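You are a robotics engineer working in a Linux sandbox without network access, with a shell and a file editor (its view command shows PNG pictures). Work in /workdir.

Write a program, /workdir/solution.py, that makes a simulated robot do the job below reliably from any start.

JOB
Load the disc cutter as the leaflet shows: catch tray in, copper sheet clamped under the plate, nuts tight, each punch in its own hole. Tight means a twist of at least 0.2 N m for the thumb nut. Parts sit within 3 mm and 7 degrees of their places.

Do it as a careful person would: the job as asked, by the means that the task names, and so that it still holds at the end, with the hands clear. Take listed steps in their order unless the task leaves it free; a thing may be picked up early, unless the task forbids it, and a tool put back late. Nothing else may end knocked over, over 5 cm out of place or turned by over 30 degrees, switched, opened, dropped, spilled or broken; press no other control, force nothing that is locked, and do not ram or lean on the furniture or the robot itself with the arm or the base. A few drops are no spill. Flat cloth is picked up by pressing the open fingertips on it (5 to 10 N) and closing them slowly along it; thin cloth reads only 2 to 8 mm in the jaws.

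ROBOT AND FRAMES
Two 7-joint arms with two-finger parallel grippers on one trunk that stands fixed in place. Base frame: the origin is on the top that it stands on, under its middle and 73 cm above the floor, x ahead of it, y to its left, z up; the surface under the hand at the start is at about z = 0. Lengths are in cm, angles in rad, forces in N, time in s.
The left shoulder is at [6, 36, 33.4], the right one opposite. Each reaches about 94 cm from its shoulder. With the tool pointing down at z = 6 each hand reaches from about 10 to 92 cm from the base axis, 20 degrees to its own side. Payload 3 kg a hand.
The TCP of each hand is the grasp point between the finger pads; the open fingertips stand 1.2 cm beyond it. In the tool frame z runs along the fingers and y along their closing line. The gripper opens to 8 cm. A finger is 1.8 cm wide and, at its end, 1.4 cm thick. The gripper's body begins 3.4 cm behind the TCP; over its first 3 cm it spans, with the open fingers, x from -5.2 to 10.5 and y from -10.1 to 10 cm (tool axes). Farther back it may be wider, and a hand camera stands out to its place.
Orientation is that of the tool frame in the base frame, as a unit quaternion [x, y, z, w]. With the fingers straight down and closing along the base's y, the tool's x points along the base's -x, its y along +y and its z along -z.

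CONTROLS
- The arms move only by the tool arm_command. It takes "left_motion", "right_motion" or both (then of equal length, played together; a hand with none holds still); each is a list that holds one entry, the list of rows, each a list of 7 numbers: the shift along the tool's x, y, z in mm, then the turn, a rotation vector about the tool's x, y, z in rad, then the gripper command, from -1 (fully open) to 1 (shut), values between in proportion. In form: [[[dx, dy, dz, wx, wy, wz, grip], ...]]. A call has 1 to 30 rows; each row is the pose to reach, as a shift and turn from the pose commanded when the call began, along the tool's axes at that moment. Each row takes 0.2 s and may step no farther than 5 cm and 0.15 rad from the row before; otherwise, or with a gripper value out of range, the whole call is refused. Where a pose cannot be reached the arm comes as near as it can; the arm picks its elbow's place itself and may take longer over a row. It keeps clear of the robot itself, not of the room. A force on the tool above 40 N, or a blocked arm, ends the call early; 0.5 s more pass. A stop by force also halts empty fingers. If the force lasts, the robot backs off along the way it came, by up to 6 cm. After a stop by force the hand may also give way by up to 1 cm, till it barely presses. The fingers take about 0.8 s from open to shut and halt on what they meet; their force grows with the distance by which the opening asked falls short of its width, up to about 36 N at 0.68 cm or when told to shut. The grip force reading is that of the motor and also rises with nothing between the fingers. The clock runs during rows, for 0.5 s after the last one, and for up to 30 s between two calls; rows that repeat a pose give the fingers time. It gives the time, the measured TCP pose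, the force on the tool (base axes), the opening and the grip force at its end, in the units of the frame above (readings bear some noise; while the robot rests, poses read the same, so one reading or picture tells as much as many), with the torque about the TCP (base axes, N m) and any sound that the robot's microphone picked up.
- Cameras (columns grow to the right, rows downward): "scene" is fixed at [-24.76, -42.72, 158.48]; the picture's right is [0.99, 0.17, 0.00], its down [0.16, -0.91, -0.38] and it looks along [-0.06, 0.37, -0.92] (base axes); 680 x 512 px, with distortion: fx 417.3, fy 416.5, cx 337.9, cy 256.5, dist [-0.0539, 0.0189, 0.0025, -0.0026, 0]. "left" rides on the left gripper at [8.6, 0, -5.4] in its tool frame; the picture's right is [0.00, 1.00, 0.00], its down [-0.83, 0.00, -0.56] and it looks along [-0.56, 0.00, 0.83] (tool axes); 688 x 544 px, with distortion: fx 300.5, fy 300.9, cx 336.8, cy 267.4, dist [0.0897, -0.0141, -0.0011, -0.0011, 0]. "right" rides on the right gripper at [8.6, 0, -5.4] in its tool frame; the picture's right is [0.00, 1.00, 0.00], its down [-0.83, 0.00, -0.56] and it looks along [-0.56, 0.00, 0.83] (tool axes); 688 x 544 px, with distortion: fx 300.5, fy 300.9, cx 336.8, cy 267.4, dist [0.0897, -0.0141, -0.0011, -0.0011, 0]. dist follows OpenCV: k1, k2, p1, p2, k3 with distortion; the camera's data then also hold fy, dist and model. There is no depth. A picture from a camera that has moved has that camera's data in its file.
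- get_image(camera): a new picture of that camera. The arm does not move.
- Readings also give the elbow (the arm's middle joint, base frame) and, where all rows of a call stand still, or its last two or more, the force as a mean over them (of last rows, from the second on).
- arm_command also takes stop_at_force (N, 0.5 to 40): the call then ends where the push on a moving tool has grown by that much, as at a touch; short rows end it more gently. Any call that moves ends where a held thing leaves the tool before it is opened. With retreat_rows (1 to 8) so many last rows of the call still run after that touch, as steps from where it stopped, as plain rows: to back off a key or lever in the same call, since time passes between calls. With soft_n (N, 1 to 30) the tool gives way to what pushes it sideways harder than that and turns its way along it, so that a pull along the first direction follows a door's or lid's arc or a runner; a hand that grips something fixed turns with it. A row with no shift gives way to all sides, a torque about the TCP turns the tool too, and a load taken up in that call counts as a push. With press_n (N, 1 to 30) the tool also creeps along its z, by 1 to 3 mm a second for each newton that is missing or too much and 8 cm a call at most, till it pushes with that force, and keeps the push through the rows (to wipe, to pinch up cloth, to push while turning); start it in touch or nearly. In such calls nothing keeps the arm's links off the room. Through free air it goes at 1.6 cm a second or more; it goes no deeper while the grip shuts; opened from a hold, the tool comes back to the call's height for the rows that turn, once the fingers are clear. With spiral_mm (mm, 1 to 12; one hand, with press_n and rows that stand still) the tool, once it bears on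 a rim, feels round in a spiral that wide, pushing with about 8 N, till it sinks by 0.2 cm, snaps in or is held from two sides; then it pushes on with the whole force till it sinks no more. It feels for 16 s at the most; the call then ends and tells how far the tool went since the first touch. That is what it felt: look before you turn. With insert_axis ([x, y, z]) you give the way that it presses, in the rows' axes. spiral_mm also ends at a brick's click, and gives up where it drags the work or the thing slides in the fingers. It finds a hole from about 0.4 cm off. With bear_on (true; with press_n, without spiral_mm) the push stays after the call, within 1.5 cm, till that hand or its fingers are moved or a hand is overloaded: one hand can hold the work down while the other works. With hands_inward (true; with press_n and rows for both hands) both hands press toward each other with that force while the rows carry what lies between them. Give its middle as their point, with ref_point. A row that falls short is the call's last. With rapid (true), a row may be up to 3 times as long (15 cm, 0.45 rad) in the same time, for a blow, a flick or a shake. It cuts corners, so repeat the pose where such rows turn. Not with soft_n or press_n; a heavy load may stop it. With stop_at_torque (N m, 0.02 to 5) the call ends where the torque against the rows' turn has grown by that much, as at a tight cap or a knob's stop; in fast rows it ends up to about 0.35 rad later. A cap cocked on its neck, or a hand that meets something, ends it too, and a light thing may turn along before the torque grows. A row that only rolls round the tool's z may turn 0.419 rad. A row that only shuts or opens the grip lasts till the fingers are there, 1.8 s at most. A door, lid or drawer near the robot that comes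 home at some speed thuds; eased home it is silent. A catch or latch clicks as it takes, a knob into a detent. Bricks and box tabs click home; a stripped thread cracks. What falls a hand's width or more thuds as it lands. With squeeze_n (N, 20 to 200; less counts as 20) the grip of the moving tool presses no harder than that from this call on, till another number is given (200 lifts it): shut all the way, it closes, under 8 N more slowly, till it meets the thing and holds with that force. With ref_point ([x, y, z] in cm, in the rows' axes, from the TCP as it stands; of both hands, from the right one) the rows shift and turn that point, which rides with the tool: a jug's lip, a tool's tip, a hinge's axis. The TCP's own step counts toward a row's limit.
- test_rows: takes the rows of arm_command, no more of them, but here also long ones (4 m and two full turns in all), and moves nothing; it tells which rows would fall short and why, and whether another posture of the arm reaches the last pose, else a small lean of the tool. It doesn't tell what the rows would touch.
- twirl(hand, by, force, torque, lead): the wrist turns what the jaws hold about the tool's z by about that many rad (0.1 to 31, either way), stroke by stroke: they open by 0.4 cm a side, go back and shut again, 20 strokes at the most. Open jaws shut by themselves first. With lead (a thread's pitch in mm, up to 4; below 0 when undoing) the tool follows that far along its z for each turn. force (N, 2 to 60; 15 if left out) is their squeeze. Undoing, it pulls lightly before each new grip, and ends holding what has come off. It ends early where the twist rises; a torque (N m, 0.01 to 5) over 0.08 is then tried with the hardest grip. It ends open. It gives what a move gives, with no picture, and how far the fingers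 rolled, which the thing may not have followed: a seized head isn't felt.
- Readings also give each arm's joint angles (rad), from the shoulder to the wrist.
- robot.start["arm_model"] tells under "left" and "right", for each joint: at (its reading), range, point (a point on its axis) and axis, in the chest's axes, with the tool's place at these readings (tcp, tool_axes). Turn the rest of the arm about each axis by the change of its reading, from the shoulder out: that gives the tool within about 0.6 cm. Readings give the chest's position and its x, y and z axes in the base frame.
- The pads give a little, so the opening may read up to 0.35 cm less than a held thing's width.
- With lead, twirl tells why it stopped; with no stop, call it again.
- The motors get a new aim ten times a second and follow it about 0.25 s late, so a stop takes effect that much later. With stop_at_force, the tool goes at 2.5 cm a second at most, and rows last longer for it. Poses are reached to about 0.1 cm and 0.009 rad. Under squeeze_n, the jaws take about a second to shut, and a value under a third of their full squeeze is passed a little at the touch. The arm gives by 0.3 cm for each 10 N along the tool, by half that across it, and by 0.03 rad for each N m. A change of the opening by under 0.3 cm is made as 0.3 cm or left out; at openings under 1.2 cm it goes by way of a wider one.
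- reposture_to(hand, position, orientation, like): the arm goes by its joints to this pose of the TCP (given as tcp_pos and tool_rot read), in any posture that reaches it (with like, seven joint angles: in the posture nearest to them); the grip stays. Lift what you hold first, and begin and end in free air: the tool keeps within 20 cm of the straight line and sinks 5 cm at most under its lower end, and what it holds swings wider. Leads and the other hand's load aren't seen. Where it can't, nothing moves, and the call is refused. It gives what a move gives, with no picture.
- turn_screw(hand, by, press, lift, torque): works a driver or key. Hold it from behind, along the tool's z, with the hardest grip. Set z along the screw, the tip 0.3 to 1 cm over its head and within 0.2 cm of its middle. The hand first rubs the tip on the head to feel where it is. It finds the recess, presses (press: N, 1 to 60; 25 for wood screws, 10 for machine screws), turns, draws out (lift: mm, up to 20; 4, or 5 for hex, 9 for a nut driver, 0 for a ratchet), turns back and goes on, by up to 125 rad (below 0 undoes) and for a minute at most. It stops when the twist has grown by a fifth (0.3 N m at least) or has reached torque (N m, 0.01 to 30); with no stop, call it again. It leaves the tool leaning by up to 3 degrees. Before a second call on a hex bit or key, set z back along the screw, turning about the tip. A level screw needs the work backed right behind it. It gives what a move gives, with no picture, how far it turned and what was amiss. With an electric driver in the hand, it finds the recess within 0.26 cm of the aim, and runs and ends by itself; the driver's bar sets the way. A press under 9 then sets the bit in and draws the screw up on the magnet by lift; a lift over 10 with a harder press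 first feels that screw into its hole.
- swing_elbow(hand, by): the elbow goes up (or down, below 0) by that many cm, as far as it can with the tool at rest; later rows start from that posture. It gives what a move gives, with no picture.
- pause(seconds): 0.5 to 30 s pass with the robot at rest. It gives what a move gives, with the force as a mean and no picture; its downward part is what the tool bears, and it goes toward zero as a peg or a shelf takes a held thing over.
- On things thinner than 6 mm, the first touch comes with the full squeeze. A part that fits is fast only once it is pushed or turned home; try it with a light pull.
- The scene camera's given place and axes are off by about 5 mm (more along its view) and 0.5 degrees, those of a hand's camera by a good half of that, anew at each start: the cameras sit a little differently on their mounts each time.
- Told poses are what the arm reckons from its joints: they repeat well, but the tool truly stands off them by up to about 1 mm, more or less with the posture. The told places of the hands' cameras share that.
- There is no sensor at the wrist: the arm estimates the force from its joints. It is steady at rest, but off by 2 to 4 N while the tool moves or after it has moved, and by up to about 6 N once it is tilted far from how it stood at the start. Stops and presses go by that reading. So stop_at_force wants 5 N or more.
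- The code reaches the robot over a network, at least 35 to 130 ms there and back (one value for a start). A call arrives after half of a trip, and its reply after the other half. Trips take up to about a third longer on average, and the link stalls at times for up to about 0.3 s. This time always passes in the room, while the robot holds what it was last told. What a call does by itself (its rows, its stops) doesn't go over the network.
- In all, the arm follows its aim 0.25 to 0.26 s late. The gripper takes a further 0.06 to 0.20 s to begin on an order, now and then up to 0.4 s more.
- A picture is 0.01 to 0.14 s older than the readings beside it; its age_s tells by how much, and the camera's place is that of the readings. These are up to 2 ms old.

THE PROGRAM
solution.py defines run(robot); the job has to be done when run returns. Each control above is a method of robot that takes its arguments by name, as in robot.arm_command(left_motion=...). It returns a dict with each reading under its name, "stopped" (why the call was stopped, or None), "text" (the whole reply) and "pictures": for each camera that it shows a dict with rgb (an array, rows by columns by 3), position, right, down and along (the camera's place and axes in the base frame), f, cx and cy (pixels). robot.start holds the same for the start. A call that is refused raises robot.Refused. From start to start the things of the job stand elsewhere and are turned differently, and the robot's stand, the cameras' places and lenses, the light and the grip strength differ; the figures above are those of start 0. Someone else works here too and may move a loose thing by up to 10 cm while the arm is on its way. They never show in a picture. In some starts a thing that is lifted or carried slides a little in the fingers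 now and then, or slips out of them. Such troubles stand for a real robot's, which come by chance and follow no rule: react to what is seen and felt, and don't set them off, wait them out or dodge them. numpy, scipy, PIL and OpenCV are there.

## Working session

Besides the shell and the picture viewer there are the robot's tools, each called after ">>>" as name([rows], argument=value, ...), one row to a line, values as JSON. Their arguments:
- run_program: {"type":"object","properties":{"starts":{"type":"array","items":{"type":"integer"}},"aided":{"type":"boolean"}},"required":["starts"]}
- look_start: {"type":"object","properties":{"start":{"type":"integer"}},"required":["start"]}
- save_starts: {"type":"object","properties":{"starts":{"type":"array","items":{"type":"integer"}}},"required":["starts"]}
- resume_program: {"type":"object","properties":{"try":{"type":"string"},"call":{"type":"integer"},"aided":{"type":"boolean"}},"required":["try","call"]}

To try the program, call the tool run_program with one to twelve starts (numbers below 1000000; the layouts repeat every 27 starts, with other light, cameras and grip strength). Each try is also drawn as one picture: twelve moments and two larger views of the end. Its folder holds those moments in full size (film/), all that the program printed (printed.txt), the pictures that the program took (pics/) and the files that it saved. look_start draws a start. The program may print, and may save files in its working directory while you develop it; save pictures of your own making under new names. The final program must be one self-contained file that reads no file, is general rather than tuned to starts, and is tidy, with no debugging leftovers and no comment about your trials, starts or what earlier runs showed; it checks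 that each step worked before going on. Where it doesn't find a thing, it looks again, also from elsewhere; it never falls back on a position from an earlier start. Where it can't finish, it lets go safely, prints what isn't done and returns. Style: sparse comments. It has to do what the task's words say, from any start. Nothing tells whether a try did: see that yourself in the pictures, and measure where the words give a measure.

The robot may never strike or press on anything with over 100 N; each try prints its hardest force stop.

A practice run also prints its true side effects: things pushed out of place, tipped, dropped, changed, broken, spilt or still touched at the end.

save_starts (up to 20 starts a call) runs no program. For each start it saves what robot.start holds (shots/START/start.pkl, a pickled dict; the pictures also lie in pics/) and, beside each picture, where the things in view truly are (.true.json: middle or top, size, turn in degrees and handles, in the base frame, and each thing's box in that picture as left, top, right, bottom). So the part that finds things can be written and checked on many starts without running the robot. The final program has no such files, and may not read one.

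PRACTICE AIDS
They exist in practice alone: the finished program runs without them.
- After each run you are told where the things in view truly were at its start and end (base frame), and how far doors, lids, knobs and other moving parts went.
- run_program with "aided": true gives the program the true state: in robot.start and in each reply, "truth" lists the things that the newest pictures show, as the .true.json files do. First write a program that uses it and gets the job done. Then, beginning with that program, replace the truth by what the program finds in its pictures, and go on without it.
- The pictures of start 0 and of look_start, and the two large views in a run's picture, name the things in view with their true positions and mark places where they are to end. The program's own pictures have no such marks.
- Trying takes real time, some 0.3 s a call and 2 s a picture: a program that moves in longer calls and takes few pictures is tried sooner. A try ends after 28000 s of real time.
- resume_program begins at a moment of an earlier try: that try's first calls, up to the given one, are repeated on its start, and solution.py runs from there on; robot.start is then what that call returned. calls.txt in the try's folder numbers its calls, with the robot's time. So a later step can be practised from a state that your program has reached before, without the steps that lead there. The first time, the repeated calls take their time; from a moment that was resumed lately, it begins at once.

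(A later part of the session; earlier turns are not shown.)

```bash
cd /workdir; cat src/e_find.py; sed -n 298,315p src/i_job.py
```

```text
# ---------------------------------------------------------------- finding things

LEVEL = (1.0, 1.0, 0.01, 0.03, 0.03, 3)
LOOSE = (1.0, 1.0, 0.5, 8, 8, 6)
HOMING = (9, 6, 4, 3, 2)
CORE = np.outer(np.linspace(0.6, 4.4, 8), Z)


class Chart:
    """A grid over the bench on which several views are laid over each other."""

    CELL = 0.25

    def __init__(self, frame, views, screens=()):
        grid = np.meshgrid(np.arange(-34, 40, self.CELL), np.arange(-56, 52, self.CELL), 0, indexing='ij')
        self.frame, self.views, self.weights = frame, views, []
        self.points = apply(frame, np.stack(grid, -1)[:, :, 0]).astype(np.float32)
        coarse = self.points[2::4, 2::4] + 2 * Z
        for view in views:
            weight = ramp(np.linalg.norm(coarse - view.eye, axis=2), 75, 25)
            weight *= ~hidden(coarse.reshape(-1, 3), view.eye, screens).reshape(weight.shape)
            self.weights.append(np.kron(weight, np.ones((4, 4))).astype(np.float32))

    def blend(self, read, z):
        """The mean of what read(view, pixels) gives at a height, over the views that show each cell."""
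        total, count = 0, 0.05
        for view, weight in zip(self.views, self.weights):
            pixels = view.project(self.points + np.multiply.outer(z, Z))
            weight = weight * cv2.erode(view.shows(pixels).astype(np.uint8), None)
            total, count = total + read(view, pixels) * weight, count + weight
        return np.array(total / count, np.float32, ndmin=3)

    def tinted(self, tint, z):
        return self.blend(lambda view, pixels: sample(view.tint(tint), pixels), z)

    def lines(self, z):
        """The direction of edges, as the cosine and sine of twice the angle."""
        def read(view, pixels):
            dx, dy = np.gradient(np.log(sample(view.balanced, pixels) + 0.05), axis=(0, 1))
            power = (dx * dx + dy * dy).sum(2) + 1e-6
            return np.array([(dx * dx - dy * dy).sum(2), 2 * (dx * dy).sum(2)]) / power * ramp(power ** 0.5, 0.02, 0.14)

        return ndimage.gaussian_filter(self.blend(read, z), (0, 0.8, 0.8))

    def stamp(self, shape, T):
        """How the shape shows on the chart when its middle is over the centre cell."""
        half = math.ceil((np.linalg.norm(shape.points - shape.middle, axis=1).max() + 1.3) / self.CELL)
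        if shape.tint:
            ticks = np.arange(-half, half + 1) * self.CELL
            cells = np.stack(np.meshgrid(ticks, ticks, 0, indexing='ij'), -1)[:, :, 0]
            distance = np.min([solid.distance(cells) for solid in shape.solids(T)], 0)
            inside, around = distance < 0, (distance > 0.5) & (distance < 1.2)
            return [inside / inside.sum() - 0.6 * around / around.sum()]
        marks = apply(T, shape.marks)[..., :2]
        marks = marks[np.abs(marks[:, 0]).max(1) < half * self.CELL]
        along = unit(marks[:, 1] - marks[:, 0])
        cells = tuple((marks[:, 0] / self.CELL + half).round().astype(int).T)
        stamps = np.zeros((2, 2 * half + 1, 2 * half + 1))
        np.add.at(stamps[0], cells, (along[:, 1] ** 2 - along[:, 0] ** 2) / len(marks))
        np.add.at(stamps[1], cells, -2 * along[:, 0] * along[:, 1] / len(marks))
        return stamps

    def search(self, shape, evidence, attitudes, z, count, least=0.0):
        """Likely poses of the shape with its middle at height z, the best first."""
        poses = [pose(axes=axes) @ pose(-shape.middle) for axes in attitudes]
        best, which = np.full(self.points.shape[:2], -1.0), np.zeros(self.points.shape[:2], int)
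        for i, T in enumerate(poses):
            score = sum(cv2.filter2D(layer, -1, stamp, borderType=cv2.BORDER_CONSTANT)
                        for layer, stamp in zip(evidence, self.stamp(shape, T)))
            which[score > best] = i
            best = np.maximum(best, score)
        cells = np.argwhere((best == ndimage.maximum_filter(best, 9)) & (best > least))
        cells = sorted(map(tuple, cells), key=lambda cell: -best[cell])[:count]
        z = np.broadcast_to(z, best.shape)
        return [pose(self.points[cell] + z[cell] * Z, self.frame[:3, :3]) @ poses[which[cell]] for cell in cells]


def first(items):
    return items[0]


def headings(step, low=0, high=360, axes=np.eye(3)):
    return [turn(Z, angle) @ axes for angle in np.arange(low, high, step)]


def spun(shape, T, axes):
    """The pose with the shape turned about its middle, in its own axes."""
    return T @ pose(shape.middle, axes) @ pose(-shape.middle)


def best_fit(shape, poses, views, spread=LOOSE, others=(), reaches=HOMING):
    """The agreement and pose of the best of the fits that begin at these poses."""
    fits = [fit(shape, T, views, spread, reaches, others) for T in poses]
    return max(((agreement(shape, T, views, others)[0], T) for T in fits), key=first, default=(0, None))


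def nearest_views(views, point, count=6):
    seeing = [view for view in views if view.shows(view.project(point[None]))[0]]
    return sorted(seeing, key=lambda view: np.linalg.norm(view.eye - point))[:count]


def filling(T, views, others):
    """How black the pictures are along a punch's axis; few views count for less."""
    points, total, count = apply(T, CORE), 0.0, 0.7
    for view in views:
        pixels = view.project(points)
        side_on = np.linalg.norm(np.cross(unit(view.eye - points[4]), T[:3, 2]))
        seen = (view.shows(pixels) & ~hidden(points, view.eye, others)) * ramp(side_on, 0.25, 0.6)
        dark = np.max([sample(view.tint('black'), pixels + shift) for shift in ((3, 0), (-3, 0), (0, 3), (0, -3))], 0)
        total, count = total + (dark * seen).mean(), count + seen.mean()
    return total / count


def number_seen(size, T, views, others=()):
    """Evidence that a punch's white number is at its top (above 0) or at its other end (below 0)."""
    ticks = np.linspace(-0.7, 0.7, 35) * size
    face = np.stack(np.meshgrid(ticks, ticks, 0), -1)[:, :, 0]
    inner = np.linalg.norm(face, axis=2) < 0.3 * size
    evidence, weight = 0.0, 0.5
    for view in views:
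        for sign, z in ((1, PUNCH_LENGTH), (-1, 0)):
            points = apply(T, face + z * Z)
            sight = view.eye - apply(T, z * Z)
            height = sign * T[:3, 2] @ sight / (sight @ sight) * size * view.focal[0]
            pixels = view.project(points)
            if height > 6 and view.shows(pixels[inner]).all():
                seen = ~hidden(points[inner], view.eye, others)
                bright = np.log(sample(view.balanced, pixels).mean(2) + 0.08)
                strokes_ = cv2.morphologyEx(bright, cv2.MORPH_TOPHAT, np.ones((9, 9), np.uint8))[inner]
                share = ramp(height, 6, 16) * ramp(seen.mean(), 0.3, 0.8)
                evidence += sign * share * (2 * ramp(np.percentile(strokes_, 90), 0.08, 0.3) - 1)
                weight += share
    return evidence / weight


class Part:
    def __init__(self, name, shape, size=None):
        self.name, self.shape, self.size = name, shape, size
        self.T, self.home, self.score = None, None, 0.0
        self.tried = self.done = False

    @property
    def middle(self):
        return apply(self.T, self.shape.middle)

    def solids(self):
        return [] if self.T is None else self.shape.solids(self.T)


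class Bench:
    """Where everything is."""

    def __init__(self, trunk):
        self.trunk, self.board, self.leaflet, self.cloth = trunk, None, None, []
        self.cutter, self.tray = Part('cutter base', CUTTER), Part('catch tray', TRAY)
        self.sheet, self.plate = Part('copper sheet', SHEET), Part('guide plate', PLATE)
        self.nuts = [Part('thumb nut', NUT), Part('thumb nut', NUT)]
        self.punches = [Part(f'{size * 10:.0f} mm punch', shape, size) for size, shape in PUNCHES.items()]
        self.parts = [self.tray, self.sheet, self.plate, *self.nuts, *self.punches]

    def room(self):
        if self.board is None:
            return [block(-90, 120, 56, 90, 0, 150), block(44, 120, -90, 90, 0, 27), block(0, 44, -90, 90, 0, 11)]
        leaflet = self.board @ pose((15, 0, 0)) if self.leaflet is None else self.leaflet
        walls = [block(-90, 90, 52.3, 90, 0, 150), block(40.5, 90, -90, 90, 0, 150)]
        return [wall.placed(self.board) for wall in walls] + LEAFLET.solids(leaflet) + self.cloth

    def supports(self):
        fixed = [] if self.board is None else [solid.placed(self.board) for solid in BOARD.blocks + RACKS + BATTENS]
        return [block(-20, 120, -90, 90, -10, 0)] + fixed

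    def things(self, *without):
        return [solid for part in [self.cutter] + self.parts if part not in without for solid in part.solids()]

    def screens(self, *without):
        return self.things(*without) + self.supports()[1:] + self.room()[2:3]

    def ground(self, points, *without):
        """The height of what a thing would rest on at these places."""
        height = np.zeros(points.shape[:-1])
        for solid in self.supports()[1:] + self.things(self.tray, *self.nuts, *self.punches, *without):
            if not solid.round:
                level = np.concatenate([points[..., :2], np.full_like(points[..., :1], solid.T[2, 3])], -1)
                height = np.where(solid.distance(level) < 0, np.maximum(height, solid.T[2, 3] + solid.half[2]), height)
        return height

    def levelled(self, part, T):
        """The nearest pose in which the part lies or stands flat on what is under it."""
        shape, quarter = part.shape, round(tilt_of(T) / 90)
        flat = T[:3, 2] * [1, 1, 0] if quarter == 1 else (1 - quarter) * Z
        level = pose(apply(T, shape.middle), swing_onto(T[:3, 2], flat) @ T[:3, :3]) @ pose(-shape.middle)
        rest = self.ground(apply(level, shape.points), part).max()
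        if part.size and quarter != 1:
            rest = SHEET_TOP if rest > DIE_TOP else min(self.ground(level[None, :3, 3], part)[0], BOARD_TOP)
        return moved(level, (rest - apply(level, np.concatenate(shape.bodies))[:, 2].min()) * Z)

    def settled(self, part, T, views):
        """The pose made exactly level, unless the views show that the part leans."""
        shape, others = part.shape, self.screens(part)
        level = fit(shape, self.levelled(part, T), views, LEVEL, (4, 3, 2), others)
        even = np.ptp(self.ground(apply(level, 1.3 * (shape.points - shape.middle) + shape.middle), part)) < 0.05
        allowance = 0.25 if even or part.size and abs(T[2, 2]) > 0.7 else 0.04
        return level if agreement(shape, level, views, others)[0] > agreement(shape, T, views, others)[0] - allowance else T

    def find_board(self, views):
        chart = Chart(pose((30, 6, 0)), views)
        poses = chart.search(BOARD, chart.tinted('green', BOARD_TOP), headings(4, -24, 25), BOARD.middle[2], 2, 0.2)
        score, T = best_fit(BOARD, poses, views, LEVEL, reaches=(14, 9, 5, 3))
        self.board = T if score > 0.2 else None
        return score > 0.2

    def seats(self, part):
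        """Where the part belongs."""
        if part.shape is NUT:
            studs = [self.cutter.T @ pose((0, y, PLATE_TOP)) for y in (STUD_Y, -STUD_Y)]
            others = [nut for nut in self.nuts if nut.done and nut is not part]
            return [T for T in studs if all(apart(T, nut.T)[0] > 3 for nut in others)]
        height = {TRAY: SLOT_FLOOR, SHEET: DIE_TOP}.get(part.shape, SHEET_TOP)
        return [self.cutter.T @ pose((0, HOLE_Y.get(part.size, 0), height))]

    def move_cutter(self, T):
        for part in self.parts:
            if part.done:
                part.T = T @ inverse(self.cutter.T) @ part.T
        self.cutter.T = T

    def face(self):
        """What shows best where the cutter is, and its pose in the cutter's frame."""
        return (self.plate, pose(SHEET_TOP * Z)) if self.plate.done else (self.cutter, pose())

    def track_cutter(self, views, spread=(0.5, 0.5, 0.12, 0.1, 0.1, 2), reaches=HOMING):
        """Correct the cutter's pose; False if the views show that it isn't there."""
        face, offset = self.face()
        others = self.screens(face)
        T = fit(face.shape, self.cutter.T @ offset, views, spread, reaches, others)
        score, count = agreement(face.shape, T, views, others)
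        if count > 50 and score > 0.4:
            self.move_cutter(T @ inverse(offset))
        return count < 150 or score > 0.4

    def find_cutter(self, views):
        if self.cutter.T is not None and self.track_cutter(views, LEVEL):
            return True
        (face, offset), chart = self.face(), Chart(self.board, views, self.trunk)
        top = PLATE_TOP if self.plate.done else DIE_TOP
        poses = chart.search(face.shape, chart.lines(top), headings(3, -45, 46), apply(offset, face.shape.middle)[2], 3)
        score, T = best_fit(face.shape, poses, views, LEVEL)
        if score > 0.3:
            self.move_cutter(T @ inverse(offset))
        return score > 0.3

    def find_surroundings(self, views):
        chart = Chart(self.board, views, self.trunk)
        lower_edge = Shape([block(-0.1, 0.1, -21, 21, 0, 0.1)], marks=[rectangle(0, 0.01, -21, 21, 0)])
        lines = chart.lines(0.5) * (apply(inverse(self.board), chart.points)[..., 0] > 14.6)
        poses = chart.search(lower_edge, lines, headings(1.5, -15, 16), 0.05, 3)
        poses = [T @ pose((x, y, 0)) for T in poses for x in (-0.7, 0) for y in (-1.5, 0, 1.5)]
        score, T = best_fit(LEAFLET, poses, views[:8], LEVEL, self.trunk, (6, 4, 2))
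        self.leaflet = T if score > 0.3 else None
        blue = cv2.morphologyEx(np.uint8(chart.tinted('blue', 1.0)[0] > 0.5), cv2.MORPH_OPEN, np.ones((7, 7)))
        blue = chart.points[(blue > 0) & (chart.points @ self.board[:3, 1] - self.board[:3, 3] @ self.board[:3, 1] < -26)]
        heaps = (((0, 0, 0), 2.5), ((2.5, 2.5, 0), 4.5)) if len(blue) > 1500 else ()
        self.cloth = [Solid(pose(), blue.min(0) + inset, blue.max(0) - inset + top * Z) for inset, top in heaps]

    def find_large(self, chart, part, heights):
        shape, poses = part.shape, []
        for z in heights:
            evidence = chart.tinted(shape.tint, z) if shape.tint else chart.lines(z)
            middle = z - (shape.middle[2] if shape is PLATE else 0)
            poses += chart.search(shape, evidence, headings(5, 0, 180 if shape is SHEET else 360), middle, 2, 0.08)
        if shape is PLATE:
            poses += [spun(shape, T, turn(Z, 180)) for T in poses]
        others = self.screens(part)
        poses = [T for T in poses if gap(apply(T, shape.middle[None]), self.things(part)) > -0.2]
        score, T = best_fit(shape, poses, chart.views, others=others, reaches=(9, 5, 3))
        if score > 0.35:
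            views = nearest_views(chart.views, apply(T, shape.middle))
            part.T, part.score = self.settled(part, fit(shape, T, views, LOOSE, others=others), views), score

    def is_free(self, point):
        local = apply(inverse(self.board), point)
        return abs(local[1]) < 50 and local[0] < 38 and gap(point[None], self.things(self.tray) + self.trunk + self.room()[:3]) > 0.2

    def could_rest(self, part, T):
        points = apply(T, part.shape.points)
        clear = gap(points, self.things(self.tray, part) + self.room()[:3] + self.trunk) > -0.35
        return clear and (points[:, 2] - self.ground(points, part)).min() < 0.8

    def find_nuts(self, chart):
        z = self.ground(chart.points) + 0.9
        brass = chart.tinted('brass', z) * (np.abs(z - 3.2) > 0.01)
        found = []
        for T in chart.search(NUT, brass, [np.eye(3)], z, 6, 0.25):
            middle = apply(T, NUT.middle)
            views = nearest_views(chart.views, middle, 4)
            if self.is_free(middle):
                tilts = [np.eye(3), turn(X, 180)] + headings(90, axes=turn(Y, 45)) + headings(45, axes=turn(Y, 90))
                poses = [spun(NUT, T, axes) for axes in tilts]
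                _, T = best_fit(NUT, poses, views, (1, 1, 0.5, 20, 20, 20), self.screens(), (5, 3, 2))
                flipped = T @ pose(1.94 * Z, turn(X, 180))
                found.append((*best_fit(NUT, [T, flipped], views, LOOSE, self.screens(), (4, 3, 2)), views))
        found.sort(key=first, reverse=True)
        for part in (nut for nut in self.nuts if nut.T is None):
            found = [nut for nut in found if nut[0] > 0.4 and self.is_free(apply(nut[1], NUT.middle))]
            if found:
                part.T, part.score = self.settled(part, *found[0][1:]), found[0][0]

    def find_punches(self, chart):
        usual, others = PUNCHES[1.4], self.screens()
        ground = self.ground(chart.points)
        standing = np.min([chart.tinted('black', z) for z in (2.6, 3.5, 4.4)], 0)
        poses = chart.search(PUNCHES[1.0], standing, [np.eye(3)], np.minimum(ground, BOARD_TOP) + 2.6, 12, 0.12)
        lying = chart.tinted('black', ground + 0.8)
        poses += chart.search(usual, lying, headings(15, 0, 180, turn(Y, 90)), ground + 0.8, 10, 0.25)
        missing = [part for part in self.punches if part.T is None]
        found = []
        for T in poses:
            views = nearest_views(chart.views, apply(T, usual.middle), 5)
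            spread = (1, 1, 0.2, 1, 1, 1) if tilt_of(T) < 45 else (1, 1, 0.4, 8, 8, 10)
            if self.is_free(apply(T, usual.middle)):
                _, better = max((best_fit(PUNCHES[size], [T], views, spread, others, (7, 5)) for size in (1.2, 1.9)), key=first)
                if filling(better, chart.views, others) > 0.3:
                    fits = [best_fit(part.shape, [T, better], views, spread, others, (5, 4, 3)) for part in missing]
                    fits = [(score * self.could_rest(part, T), T) for (score, T), part in zip(fits, missing)]
                    score, T = max(fits, key=first)
                    found.append((score * filling(T, chart.views, others), T, fits, views))
        kept = []
        for punch in sorted(found, key=first, reverse=True):
            taken = [solid for other in kept for solid in usual.solids(other[1])]
            if punch[0] > 0.25 and len(kept) < len(missing) and gap(apply(punch[1], CORE), taken) > 0.2:
                kept.append(punch)
        scores = np.array([[score for score, _ in punch[2]] for punch in kept]).reshape(len(kept), len(missing))
        for i, k in zip(*linear_sum_assignment(-scores)):
            part, T, views = missing[k], kept[i][2][k][1], kept[i][3]
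            outward = (apply(T, usual.middle) - self.board[:3, 3]) @ T[:3, 2]
            if tilt_of(T) > 45 and number_seen(part.size, T, chart.views, others) + 0.15 * np.sign(outward) < 0:
                T = spun(part.shape, T, turn(X, 180))
            part.T, part.score = self.settled(part, T, views), kept[i][0]

    def find_parts(self, views):
        """Look for every part whose place is not known."""
        chart = Chart(self.board, views, self.trunk + self.room()[2:3])
        for part, heights in ((self.tray, [1.7]), (self.sheet, [0.5, 2.2, SHEET_TOP]), (self.plate, [1.4, 2.1, 2.9, PLATE_TOP])):
            if part.T is None:
                self.find_large(chart, part, heights)
        if any(part.T is None for part in self.nuts):
            self.find_nuts(chart)
        if any(part.T is None for part in self.punches):
            self.find_punches(chart)

    def track(self, part, views):
        """Correct the pose of a part that lies about; False if the views don't show it there."""
        level = min(tilt_of(part.T), abs(tilt_of(part.T) - 90)) < 0.8
        spread = (0.6, 0.6, 0.1, 0.3, 0.3, 4) if level else (0.5, 0.5, 0.2, 4, 4, 5)
        others = self.screens(part)
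        part.T = fit(part.shape, part.T, views, spread, HOMING[2 * (len(views) > 1):], others)
        part.score = agreement(part.shape, part.T, views[-1:], others)[0]
        return part.score > 0.4

    def check_seat(self, part, views):
        """Whether the views show the part in its seat. A nut may stand anywhere on its stud."""
        seat = min(self.seats(part), key=lambda T: apart(T, part.T)[0])
        others, round_ = self.screens(part), part.shape not in (TRAY, SHEET, PLATE)
        spread = (0.05, 0.05, 0.7, 2, 2, 1) if round_ else (0.4, 0.4, 0.05 + 0.5 * (part is self.plate), 0.5, 0.5, 3)
        poses = [part.T] + [moved(seat, z * Z) for z in ((0, 0.6, 1.2) if round_ else ())]
        part.score, part.T = best_fit(part.shape, poses, views, spread, others, (6, 4, 3, 2))
        x, y, z = (inverse(seat) @ part.T)[:3, 3]
        turned = 0 if round_ else abs((heading(part.T) - heading(seat) + 90) % 180 - 90)
        return (part.score > 0.35 and math.hypot(x, y) < 0.21 and max(turned, tilt_of(part.T)) < 4
                and -0.35 < z < (1.25 if part.shape is NUT else 0.28))

    # ---- the whole

    def step(self):
        """Do the next thing that is needed; False when all is done."""
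        bench = self.bench
        for stage in ([bench.tray], [bench.sheet], [bench.plate], bench.nuts, bench.punches[::-1]):
            waiting = [part for part in stage if not part.done]
            if waiting:
                known = [part for part in waiting if part.T is not None]
                moves = (self.chooser.next_move(part) for part in known)
                move = next((move for move in moves if move), None)
                if move is None:
                    raise Trouble(f'the {waiting[0].name} ' + ('cannot be taken' if known else 'was not found'))
                self.carry_out(move)
                return True
            if stage is bench.nuts and not self.tight:
                self.tighten()
```

```bash
cd /workdir; cat runs/017*/log.txt | head -70; ls runs; cat summ2.py
```

```text
[49 63s cpu24] SURVEY cutter base at[0.0, -0.0, 4.5] tilt 0 s0.00 ERR[-0.08, 0.08, -0.08] truetilt 0 dyaw 0.1 leaflet [16.3, -2.2]
[49 63s cpu24]     catch tray at[-3.3, -20.6, 1.8] tilt 0 s0.71 ERR[-0.12, -0.02, -0.05] truetilt 0 dyaw 0.2
[49 63s cpu24]     copper sheet at[-4.7, 20.0, 2.2] tilt 0 s0.77 ERR[-0.13, 0.11, -0.09] truetilt 0 dyaw 0.1
[49 63s cpu24]     guide plate at[10.5, -0.0, 2.3] tilt 0 s0.73 ERR[-0.04, 0.07, -0.07] truetilt 0 dyaw 0.0
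[49 63s cpu24]     thumb nut at[24.6, 31.6, 0.8] tilt 0 s0.69 ERR[-0.21, 0.14, -0.05] truetilt 0
[49 63s cpu24]     thumb nut at[5.9, 26.6, 1.6] tilt 0 s0.66 ERR[-0.15, 0.18, -0.11] truetilt 0
[49 63s cpu24]     10 mm punch at[10.1, 20.0, 3.6] tilt 0 s0.54 ERR[-0.02, 0.06, -0.0] truetilt 0
[49 63s cpu24]     12 mm punch at[10.0, -15.4, 3.6] tilt 0 s0.52 ERR[-0.05, 0.08, 0.0] truetilt 0
[49 63s cpu24]     14 mm punch at[4.4, -27.5, 3.5] tilt 0 s0.60 ERR[-0.07, 0.01, -0.06] truetilt 0
[49 63s cpu24]     16 mm punch at[5.4, 35.4, 2.7] tilt 0 s0.55 ERR[-0.16, 0.14, 0.0] truetilt 0
[49 63s cpu24]     19 mm punch at[24.1, -28.8, 2.7] tilt 0 s0.60 ERR[0.06, -0.02, -0.0] truetilt 0
[49 63s cpu24]     22 mm punch at[22.4, 24.3, 2.7] tilt 0 s0.58 ERR[0.05, 0.14, -0.01] truetilt 0
[49 63s cpu26] MOVE catch tray left final cost 1.8+0.0+1.3 pick yaw -180 lean 30 place yaw -180 lean 30 grip [-4.85, 0.0, 1.71] [0.0, 0.0]
[54 94s cpu26]   track catch tray at[-3.3, -20.5, 1.9] tilt 0 s0.92 ERR[-0.08, 0.09, 0.06] truetilt 0 dyaw 0.1
[57 98s cpu26]   track catch tray at[-3.3, -20.5, 2.0] tilt 0 s0.90 ERR[-0.08, 0.09, 0.1] truetilt 0 dyaw 0.1
[61 105s cpu26]   sight catch tray at[-3.3, -20.5, 8.9] tilt 0 s0.90 ERR[-0.07, 0.13, 0.09] truetilt 0 dyaw 0.3 change [0.0, -0.05, -0.01] 0.2 w 1.54 | cutter 
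[65 109s cpu27]   sight catch tray at[-7.6, 0.0, 9.2] tilt 0 s0.90 ERR[-0.09, 0.13, 0.12] truetilt 0 dyaw 0.1 change [-0.02, 0.0, 0.05] -0.0 w 1.54 | cutter [-0.04, 0.13, -0.07] truetilt 0 dyaw 0.2
[68 112s cpu27]   sight catch tray at[-7.6, -0.0, 4.7] tilt 0 s0.90 ERR[0.0, 0.06, 0.09] truetilt 0 dyaw 0.1 change [0.02, 0.02, -0.03] 0.2 w 1.54 | cutter [-0.04, 0.09, -0.03] truetilt 0 dyaw 0.2
[71 124s cpu27]   lower True short [-0.07, -0.01, 0.17] F [-2.1, -1.8, 5.7]
[77 135s cpu27]   seat True catch tray at[-1.4, -0.0, 2.3] tilt 0 s0.78 ERR[-0.09, 0.07, 0.07] truetilt 0 dyaw 0.1 rel [-0.04, -0.01, 1.36]
[77 135s cpu27]   -> DONE catch tray at[-1.4, -0.0, 2.3] tilt 0 s0.78 ERR[-0.09, 0.07, 0.07] truetilt 0 dyaw 0.1
[77 135s cpu27] MOVE copper sheet right final cost 0.8+0.5+1.1 pick yaw 90 lean 0 place yaw 90 lean -0 grip [0.0, -4.0, 0.32] [0.0, 0.0]
[84 145s cpu27]   track copper sheet at[-4.6, 19.9, 2.3] tilt 0 s0.95 ERR[-0.07, -0.02, 0.01] truetilt 0 dyaw -0.1
[87 150s cpu27]   track copper sheet at[-4.6, 19.9, 2.2] tilt 0 s0.93 ERR[-0.07, 0.01, -0.01] truetilt 0 dyaw -0.1
[92 157s cpu28]   sight copper sheet at[-4.6, 19.9, 9.2] tilt 0 s0.93 ERR[-0.0, 0.0, 0.02] truetilt 0 dyaw -0.1 change [-0.08, 0.04, 0.01] -0.1 w 5.34 | cutter 
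[96 161s cpu28]   sight copper sheet at[-0.1, 0.0, 12.2] tilt 0 s0.93 ERR[-0.06, 0.01, 0.03] truetilt 0 dyaw -0.5 change [0.01, 0.04, -0.0] 0.0 w 5.34 | cutter [-0.06, 0.02, -0.02] truetilt 0 dyaw -0.0
[99 164s cpu28]   sight copper sheet at[-0.0, -0.0, 8.8] tilt 0 s0.93 ERR[-0.09, 0.05, -0.0] truetilt 0 dyaw 0.1 change [-0.01, -0.02, -0.02] -0.2 w 5.34 | cutter [-0.06, 0.02, -0.02] truetilt 0 dyaw -0.1
[101 171s cpu28]   lower True short [-0.04, -0.01, 0.0] F [0.7, 1.9, -1.8]
[107 181s cpu28]   seat True copper sheet at[-0.1, -0.1, 5.2] tilt 0 s0.90 ERR[-0.17, -0.01, -0.03] truetilt 0 dyaw -0.1 rel [0.13, -0.01, 5.15]
[107 181s cpu28]   -> DONE copper sheet at[-0.1, -0.1, 5.2] tilt 0 s0.90 ERR[-0.17, -0.01, -0.03] truetilt 0 dyaw -0.1
[107 181s cpu75] TROUBLE the guide plate cannot be taken
[156 302s cpu96] SURVEY cutter base at[-0.0, -0.0, 4.5] tilt 0 s0.00 ERR[-0.1, 0.06, -0.11] truetilt 0 dyaw 0.1 leaflet [16.3, -2.3]
[156 302s cpu96]     guide plate at[10.5, -0.0, 2.3] tilt 0 s0.73 ERR[-0.03, 0.06, -0.09] truetilt 0 dyaw 0.0
[156 302s cpu96]     thumb nut at[24.6, 31.6, 0.8] tilt 0 s0.71 ERR[-0.2, 0.16, -0.05] truetilt 0
[156 302s cpu96]     thumb nut at[6.0, 26.6, 1.7] tilt 0 s0.66 ERR[-0.12, 0.19, -0.13] truetilt 0
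[156 302s cpu96]     10 mm punch at[10.0, 20.0, 3.6] tilt 0 s0.53 ERR[-0.03, 0.1, -0.0] truetilt 0
[156 302s cpu96]     12 mm punch at[10.1, -15.4, 3.6] tilt 0 s0.59 ERR[-0.02, 0.12, -0.0] truetilt 0
[156 302s cpu96]     14 mm punch at[4.4, -27.5, 3.5] tilt 0 s0.55 ERR[-0.04, 0.02, -0.08] truetilt 0
[156 302s cpu96]     16 mm punch at[5.4, 35.3, 2.7] tilt 0 s0.56 ERR[-0.15, 0.14, 0.0] truetilt 0
[156 302s cpu96]     19 mm punch at[24.1, -28.8, 2.7] tilt 0 s0.61 ERR[0.05, -0.03, -0.0] truetilt 0
[156 302s cpu96]     22 mm punch at[22.4, 24.3, 2.7] tilt 0 s0.57 ERR[0.0, 0.16, -0.0] truetilt 0
[156 302s cpu144] TROUBLE the guide plate cannot be taken
[200 396s cpu162] SURVEY cutter base at[-0.0, -0.1, 4.5] tilt 0 s0.00 ERR[-0.09, 0.06, -0.11] truetilt 0 dyaw 0.1 leaflet [16.3, -2.1]
[200 396s cpu162]     guide plate at[10.5, -0.1, 2.3] tilt 0 s0.73 ERR[-0.03, 0.06, -0.09] truetilt 0 dyaw 0.0
[200 396s cpu162]     thumb nut at[24.6, 31.5, 0.8] tilt 0 s0.72 ERR[-0.17, 0.16, -0.05] truetilt 0
[200 396s cpu162]     thumb nut at[5.9, 26.6, 1.7] tilt 0 s0.66 ERR[-0.14, 0.18, -0.14] truetilt 0
[200 396s cpu162]     10 mm punch at[10.0, 19.9, 3.6] tilt 0 s0.53 ERR[-0.05, 0.07, -0.0] truetilt 0
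[200 396s cpu162]     12 mm punch at[10.0, -15.5, 3.6] tilt 0 s0.51 ERR[-0.07, 0.05, -0.0] truetilt 0
[200 396s cpu162]     14 mm punch at[4.4, -27.5, 3.5] tilt 0 s0.53 ERR[-0.05, 0.02, -0.09] truetilt 0
[200 396s cpu162]     16 mm punch at[5.4, 35.3, 2.7] tilt 0 s0.57 ERR[-0.16, 0.13, 0.0] truetilt 0
[200 396s cpu162]     19 mm punch at[24.1, -28.9, 2.7] tilt 0 s0.57 ERR[0.04, -0.03, -0.0] truetilt 0
[200 396s cpu162]     22 mm punch at[22.4, 24.3, 2.7] tilt 0 s0.57 ERR[0.0, 0.14, -0.0] truetilt 0
[200 396s cpu210] TROUBLE the guide plate cannot be taken
[243 485s cpu228] SURVEY cutter base at[-0.0, -0.0, 4.5] tilt 0 s0.00 ERR[-0.1, 0.05, -0.11] truetilt 0 dyaw 0.1 leaflet [16.3, -2.2]
[243 485s cpu228]     guide plate at[10.5, -0.0, 2.3] tilt 0 s0.75 ERR[-0.04, 0.05, -0.08] truetilt 0 dyaw 0.0
[243 485s cpu228]     thumb nut at[24.6, 31.5, 0.8] tilt 0 s0.70 ERR[-0.21, 0.13, -0.05] truetilt 0
[243 485s cpu228]     thumb nut at[6.0, 26.6, 1.7] tilt 0 s0.67 ERR[-0.13, 0.17, -0.14] truetilt 0
[243 485s cpu228]     10 mm punch at[10.0, 20.0, 3.6] tilt 0 s0.51 ERR[-0.04, 0.07, -0.0] truetilt 0
[243 485s cpu228]     12 mm punch at[10.0, -15.5, 3.6] tilt 0 s0.57 ERR[-0.05, 0.04, -0.0] truetilt 0
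[243 485s cpu228]     14 mm punch at[4.4, -27.5, 3.5] tilt 0 s0.56 ERR[-0.06, 0.02, -0.09] truetilt 0
[243 485s cpu228]     16 mm punch at[5.4, 35.3, 2.7] tilt 0 s0.57 ERR[-0.15, 0.12, 0.0] truetilt 0
[243 485s cpu228]     19 mm punch at[24.1, -28.8, 2.7] tilt 0 s0.61 ERR[0.05, -0.04, -0.0] truetilt 0
[243 485s cpu228]     22 mm punch at[22.4, 24.3, 2.7] tilt 0 s0.55 ERR[0.01, 0.13, -0.0] truetilt 0
[243 485s cpu274] TROUBLE the guide plate cannot be taken
[292 604s cpu295] SURVEY cutter base at[-0.0, -0.0, 4.5] tilt 0 s0.00 ERR[-0.09, 0.05, -0.11] truetilt 0 dyaw 0.1 leaflet [16.3, -2.1]
[292 604s cpu295]     guide plate at[10.5, -0.0, 2.3] tilt 0 s0.74 ERR[-0.02, 0.06, -0.09] truetilt 0 dyaw 0.0
[292 604s cpu295]     thumb nut at[24.6, 31.6, 0.8] tilt 0 s0.67 ERR[-0.2, 0.16, -0.05] truetilt 0
[292 604s cpu295]     thumb nut at[5.9, 26.6, 1.7] tilt 0 s0.64 ERR[-0.14, 0.19, -0.14] truetilt 0
[292 604s cpu295]     10 mm punch at[10.0, 19.9, 3.6] tilt 0 s0.55 ERR[-0.06, 0.03, -0.0] truetilt 0
[292 604s cpu295]     12 mm punch at[10.0, -15.5, 3.6] tilt 0 s0.52 ERR[-0.05, 0.04, -0.0] truetilt 0
002_start1
004_start3
005_start3
006_start3
007_start13
008_start1
008_start5
009_start0
009_start10
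009_start11
009_start21
009_start25
009_start26
009_start29
009_start4
009_start44
009_start7
010_start13
011_start13
012_start13
013_start13
014_start13
015_start13
016_start13
017_start13
import json,sys,pickle,glob
import numpy as np
ab={'catch tray':'tray','copper sheet':'cu','disc cutter base':'base','fourteen millimetre punch':'p14','guide plate':'plate','leaflet':'leaf','nineteen millimetre punch':'p19','sixteen millimetre punch':'p16','ten millimetre punch':'p10','twelve millimetre punch':'p12','twenty-two millimetre punch':'p22','thumb nut':'nut'}
for s in map(int,sys.argv[1:]):
    d=pickle.load(open(f'shots/{s}/start.pkl','rb'))
    seen={}
    for c in ('scene','left','right'):
        for t in json.load(open(f'shots/{s}/pics/000_{c}.true.json'))['things']:
            seen[(t['name'],tuple(t['centre']))]=t
    b=[t for t in seen.values() if t['name']=='disc cutter base']
    b=np.array(b[0]['centre']) if b else np.zeros(3)
    out=f'{s}: base {b[0]},{b[1]} |'
    for k,t in sorted(seen.items()):
        if t['name'] in ab and t['name'] not in('disc cutter base','leaflet'):
            c=np.array(t['centre'])-[b[0],b[1],0]
            if t['name']=='copper sheet' and abs(c[0]+4.6)<.15 and abs(c[1]-20)<.15 and t['yaw']==-90: continue
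            if ab[t['name']]=='p10' and abs(c[0]-10)<.15 and abs(c[1]-20)<.15 and t['yaw']==-90: continue
            if ab[t['name']]=='p12' and abs(c[0]-10)<.15 and abs(c[1]+15.4)<.15 and t['yaw']==-90: continue
            out+=' %s(%.1f,%.1f,%.1f%s%s)'%(ab[t['name']],*c,(' y%d'%t['yaw']) if ab[t['name']] in('tray','plate','cu') or t['tilt']>45 else '',' T%d'%t['tilt'] if t['tilt'] else '')
    print(out)
```

```bash
cd /workdir; python summ2.py $(seq 0 26)
```

```text
0: base 28.6,4.1 | tray(-6.4,-22.1,1.8 y-165) p14(10.9,-0.6,3.5) plate(-12.6,-1.0,1.1 y-94 T13) p19(13.6,-22.3,3.5) p16(15.6,6.1,2.6) nut(-16.8,14.2,0.8) nut(5.3,27.8,1.7) p22(7.6,36.8,2.6)
1: base 33.6,9.1 | tray(-8.2,-25.2,1.8 y-86) plate(10.5,0.0,2.3 y-90) p19(-7.0,-4.5,3.5) p16(-12.8,17.1,0.8 y87 T90) nut(5.0,19.0,1.7) nut(26.6,29.4,0.8) p22(-13.7,24.1,1.1 y-89 T90)
2: base 33.6,9.1 | tray(-10.0,-28.3,1.8 y-33) plate(10.4,-1.6,2.3 y97) p19(2.8,-21.9,3.5) p16(5.3,17.3,3.5) nut(-7.4,-3.3,1.7) nut(19.4,29.9,0.8) p22(26.1,22.7,2.6)
3: base 33.6,4.1 | tray(-11.7,-23.1,1.6 y84 T8) p14(-9.9,-4.8,3.5) plate(10.5,0.0,2.3 y-90) p19(3.9,-18.8,3.5) p16(19.7,21.3,2.6) nut(-17.6,2.5,0.8) nut(-16.5,7.6,0.8) p22(6.5,32.4,2.6)
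4: base 28.6,4.1 | tray(0.4,-19.6,1.8 y-18) plate(10.5,0.0,2.3 y-90) p19(-9.2,-8.8,3.5) p16(16.6,20.8,0.8 y90 T90) nut(16.7,31.7,0.8) p22(17.0,25.1,1.1 y97 T90)
5: base 33.6,9.1 | tray(-15.4,-15.3,1.3 y-60 T5) p14(-8.3,-26.2,3.5) plate(10.8,-2.1,2.3 y-80) p19(-3.0,-19.3,3.5) p16(16.6,16.7,0.8 y91 T90) nut(15.4,26.0,1.3 y-87 T90) p22(-17.8,5.1,2.6)
6: base 33.6,9.1 | tray(1.7,-18.8,1.8 y-91) p14(4.9,-31.6,0.8 y-179 T89) plate(10.5,0.0,2.3 y-90) p19(-16.0,-16.6,2.6) p16(-12.6,17.3,0.8 y-91 T90) nut(-13.2,-6.7,0.8) nut(-7.9,3.8,1.7) p22(19.1,29.7,2.6)
7: base 33.6,14.1 | tray(-6.4,-21.5,1.8 y-180) p14(-12.9,-11.8,0.7 y90 T90) plate(10.5,0.0,2.3 y-90) p16(-14.1,16.5,2.6) nut(-14.7,6.5,0.8) nut(15.0,26.2,0.9 T19) p22(-8.0,1.6,3.5)
8: base 28.6,4.1 | tray(-6.5,-25.5,1.8 y58) p14(-8.2,-11.9,3.5) plate(10.5,0.0,2.3 y-90) p19(4.7,-13.7,3.5) p16(17.6,29.1,2.6) nut(-18.7,16.5,0.8) nut(5.8,27.0,1.7)
9: base 28.6,4.1 | tray(-3.3,-20.5,1.8 y-90) p14(-13.5,-17.2,2.6) plate(-9.2,-1.7,1.5 y-85) p19(17.7,-28.5,2.6) p16(16.6,33.0,2.6) nut(0.2,34.0,0.8) nut(12.4,1.8,1.7) p22(7.9,2.2,3.5)
10: base 33.6,4.1 | tray(-13.9,2.6,1.5 y21 T4) plate(10.5,0.0,2.3 y-90) p19(-15.5,-16.5,2.6) p16(-12.7,15.1,2.6) nut(-10.8,21.7,1.1 y17 T49) nut(4.9,32.7,0.8) p22(-20.0,15.6,2.6)
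11: base 33.6,9.1 | tray(-9.6,-19.4,1.8 y-164) p14(3.9,-13.6,3.5) plate(8.2,1.9,2.1 y89 T13) p19(5.0,-18.0,3.5) p16(15.7,12.8,2.6) nut(19.9,26.7,0.8) p22(-15.4,10.7,2.6)
12: base 28.6,9.1 | tray(-8.4,-25.2,1.8 y120) p14(5.2,-24.7,3.5) plate(10.5,0.0,2.3 y-90) p19(13.3,-22.5,3.5) p16(-8.2,-0.5,3.5) nut(17.4,25.7,0.8) nut(21.0,33.7,0.8) p22(-2.5,31.9,2.6)
13: base 28.6,9.1 | tray(-3.3,-20.5,1.8 y-90) p14(4.4,-27.4,3.5) plate(10.5,0.0,2.3 y-90) p19(24.0,-28.7,2.6) p16(5.5,35.3,2.6) nut(6.0,26.5,1.7) nut(24.7,31.5,0.8) p22(22.3,24.3,2.6)
14: base 33.6,9.1 | tray(-12.3,-9.0,1.5 y81 T7) p14(-19.1,-18.7,2.6) plate(10.5,0.0,2.3 y-90) p19(16.7,-14.7,0.9 y-89 T90) p16(19.9,27.3,2.6) nut(-15.6,11.6,0.8) nut(-8.4,4.7,1.7) p22(2.2,32.9,2.6)
15: base 33.6,4.1 | tray(-3.3,-20.5,1.8 y-90) p14(-12.6,-19.9,0.7 y-89 T90) plate(9.8,2.9,2.3 y92) p19(6.3,-12.9,3.5) p16(-14.7,11.5,2.6) nut(-13.7,23.3,0.8) nut(-7.2,5.8,1.7) p22(-17.6,2.2,2.6)
16: base 33.6,4.1 | tray(-4.1,-19.7,1.8 y-170) p14(12.9,-12.2,3.5) plate(10.5,0.0,2.3 y-90) p16(13.9,17.1,3.5) nut(-9.6,-0.8,1.7) p22(8.6,36.2,2.6)
17: base 0.0,0.0 | tray(31.3,-15.8,1.8 y8) cu(29.0,29.1,2.2 y-90) p14(24.4,-3.4,3.5) plate(44.1,9.1,2.3 y-90) p19(37.4,-6.9,3.5) p16(51.8,36.6,2.6) p10(43.6,29.1,3.5) nut(9.3,17.9,0.8) nut(47.3,39.9,0.8) p12(43.6,-6.3,3.5) p22(50.2,-9.5,1.1 y90 T90)
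18: base 33.6,14.1 | tray(-18.7,-16.5,0.9 y-38) plate(10.5,0.0,2.3 y-90) p16(5.8,23.8,3.5) nut(-10.8,2.9,1.1 y163 T51) nut(13.6,16.3,1.7) p22(6.1,-16.8,3.5)
19: base 0.0,0.0 | tray(19.8,-19.3,1.8 y-1) cu(24.0,24.1,2.2 y-90) p14(43.4,-10.7,2.6) plate(39.1,4.1,2.3 y-90) p19(30.4,-28.9,2.6) p16(34.5,23.3,3.5) p10(38.6,24.1,3.5) nut(13.2,7.3,0.8) nut(32.6,31.4,1.7) p12(38.6,-11.3,3.5) p22(10.9,12.2,2.6)
20: base 33.6,9.1 | tray(-8.0,-22.3,1.8 y-107) p14(14.6,-31.0,2.6) plate(10.5,0.0,2.3 y-90) p19(3.4,-15.9,3.5) p16(-23.0,7.9,2.6) nut(-7.8,-4.0,1.7) nut(0.3,33.7,0.8) p22(14.8,31.8,2.6)
21: base 33.6,9.1 | tray(-2.6,-25.6,1.8 y2) p14(-9.2,-6.5,3.5) plate(10.5,0.0,2.3 y-90) p19(17.1,-22.4,0.9 y93 T90) nut(11.4,33.5,0.8) p22(-13.7,-11.5,1.1 y91 T90)
22: base 23.6,4.1 | tray(-8.7,-19.0,1.8 y4) p14(13.7,-12.4,3.5) plate(10.5,0.0,2.3 y-90) p19(0.9,-18.4,3.5) p16(1.0,17.7,3.5) nut(-6.9,-9.3,1.7) nut(13.8,19.8,1.7) p22(-13.8,10.7,2.6)
23: base 33.6,9.1 | tray(-12.0,-22.9,1.5 y-76 T8) plate(10.5,0.0,2.3 y-90) p16(6.9,26.7,3.5) nut(-16.4,13.5,0.8) nut(-13.2,-0.5,0.8) p22(5.9,-14.2,3.5)
24: base 33.6,9.1 | tray(-3.3,-20.5,1.8 y-90) plate(10.5,0.0,2.3 y-90) p19(-17.8,-14.2,2.6) p16(17.1,33.4,2.6) nut(-20.3,1.9,0.8) nut(-10.7,19.8,1.2 y-17 T54) p22(-2.9,36.0,2.6)
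25: base 33.6,9.1 | tray(-11.4,-18.9,1.7 y-23 T6) p14(12.5,-20.9,3.5) plate(10.5,0.0,2.3 y-90) p19(-2.1,-32.0,2.6) p16(-17.5,2.5,2.6) nut(-10.7,14.4,1.2 y83 T53) nut(-1.1,32.8,0.8) p22(-12.6,-3.7,1.1 y85 T90)
26: base 0.0,0.0 | tray(28.4,-19.0,1.8 y-73) cu(24.0,24.1,2.2 y-90) p14(16.3,3.5,1.1 y0 T102) plate(39.1,4.1,2.3 y-90) p16(36.4,38.0,2.6) p10(38.6,24.1,3.5) nut(9.1,16.8,0.8) p12(38.6,-11.3,3.5) p22(25.3,40.2,2.6)
```

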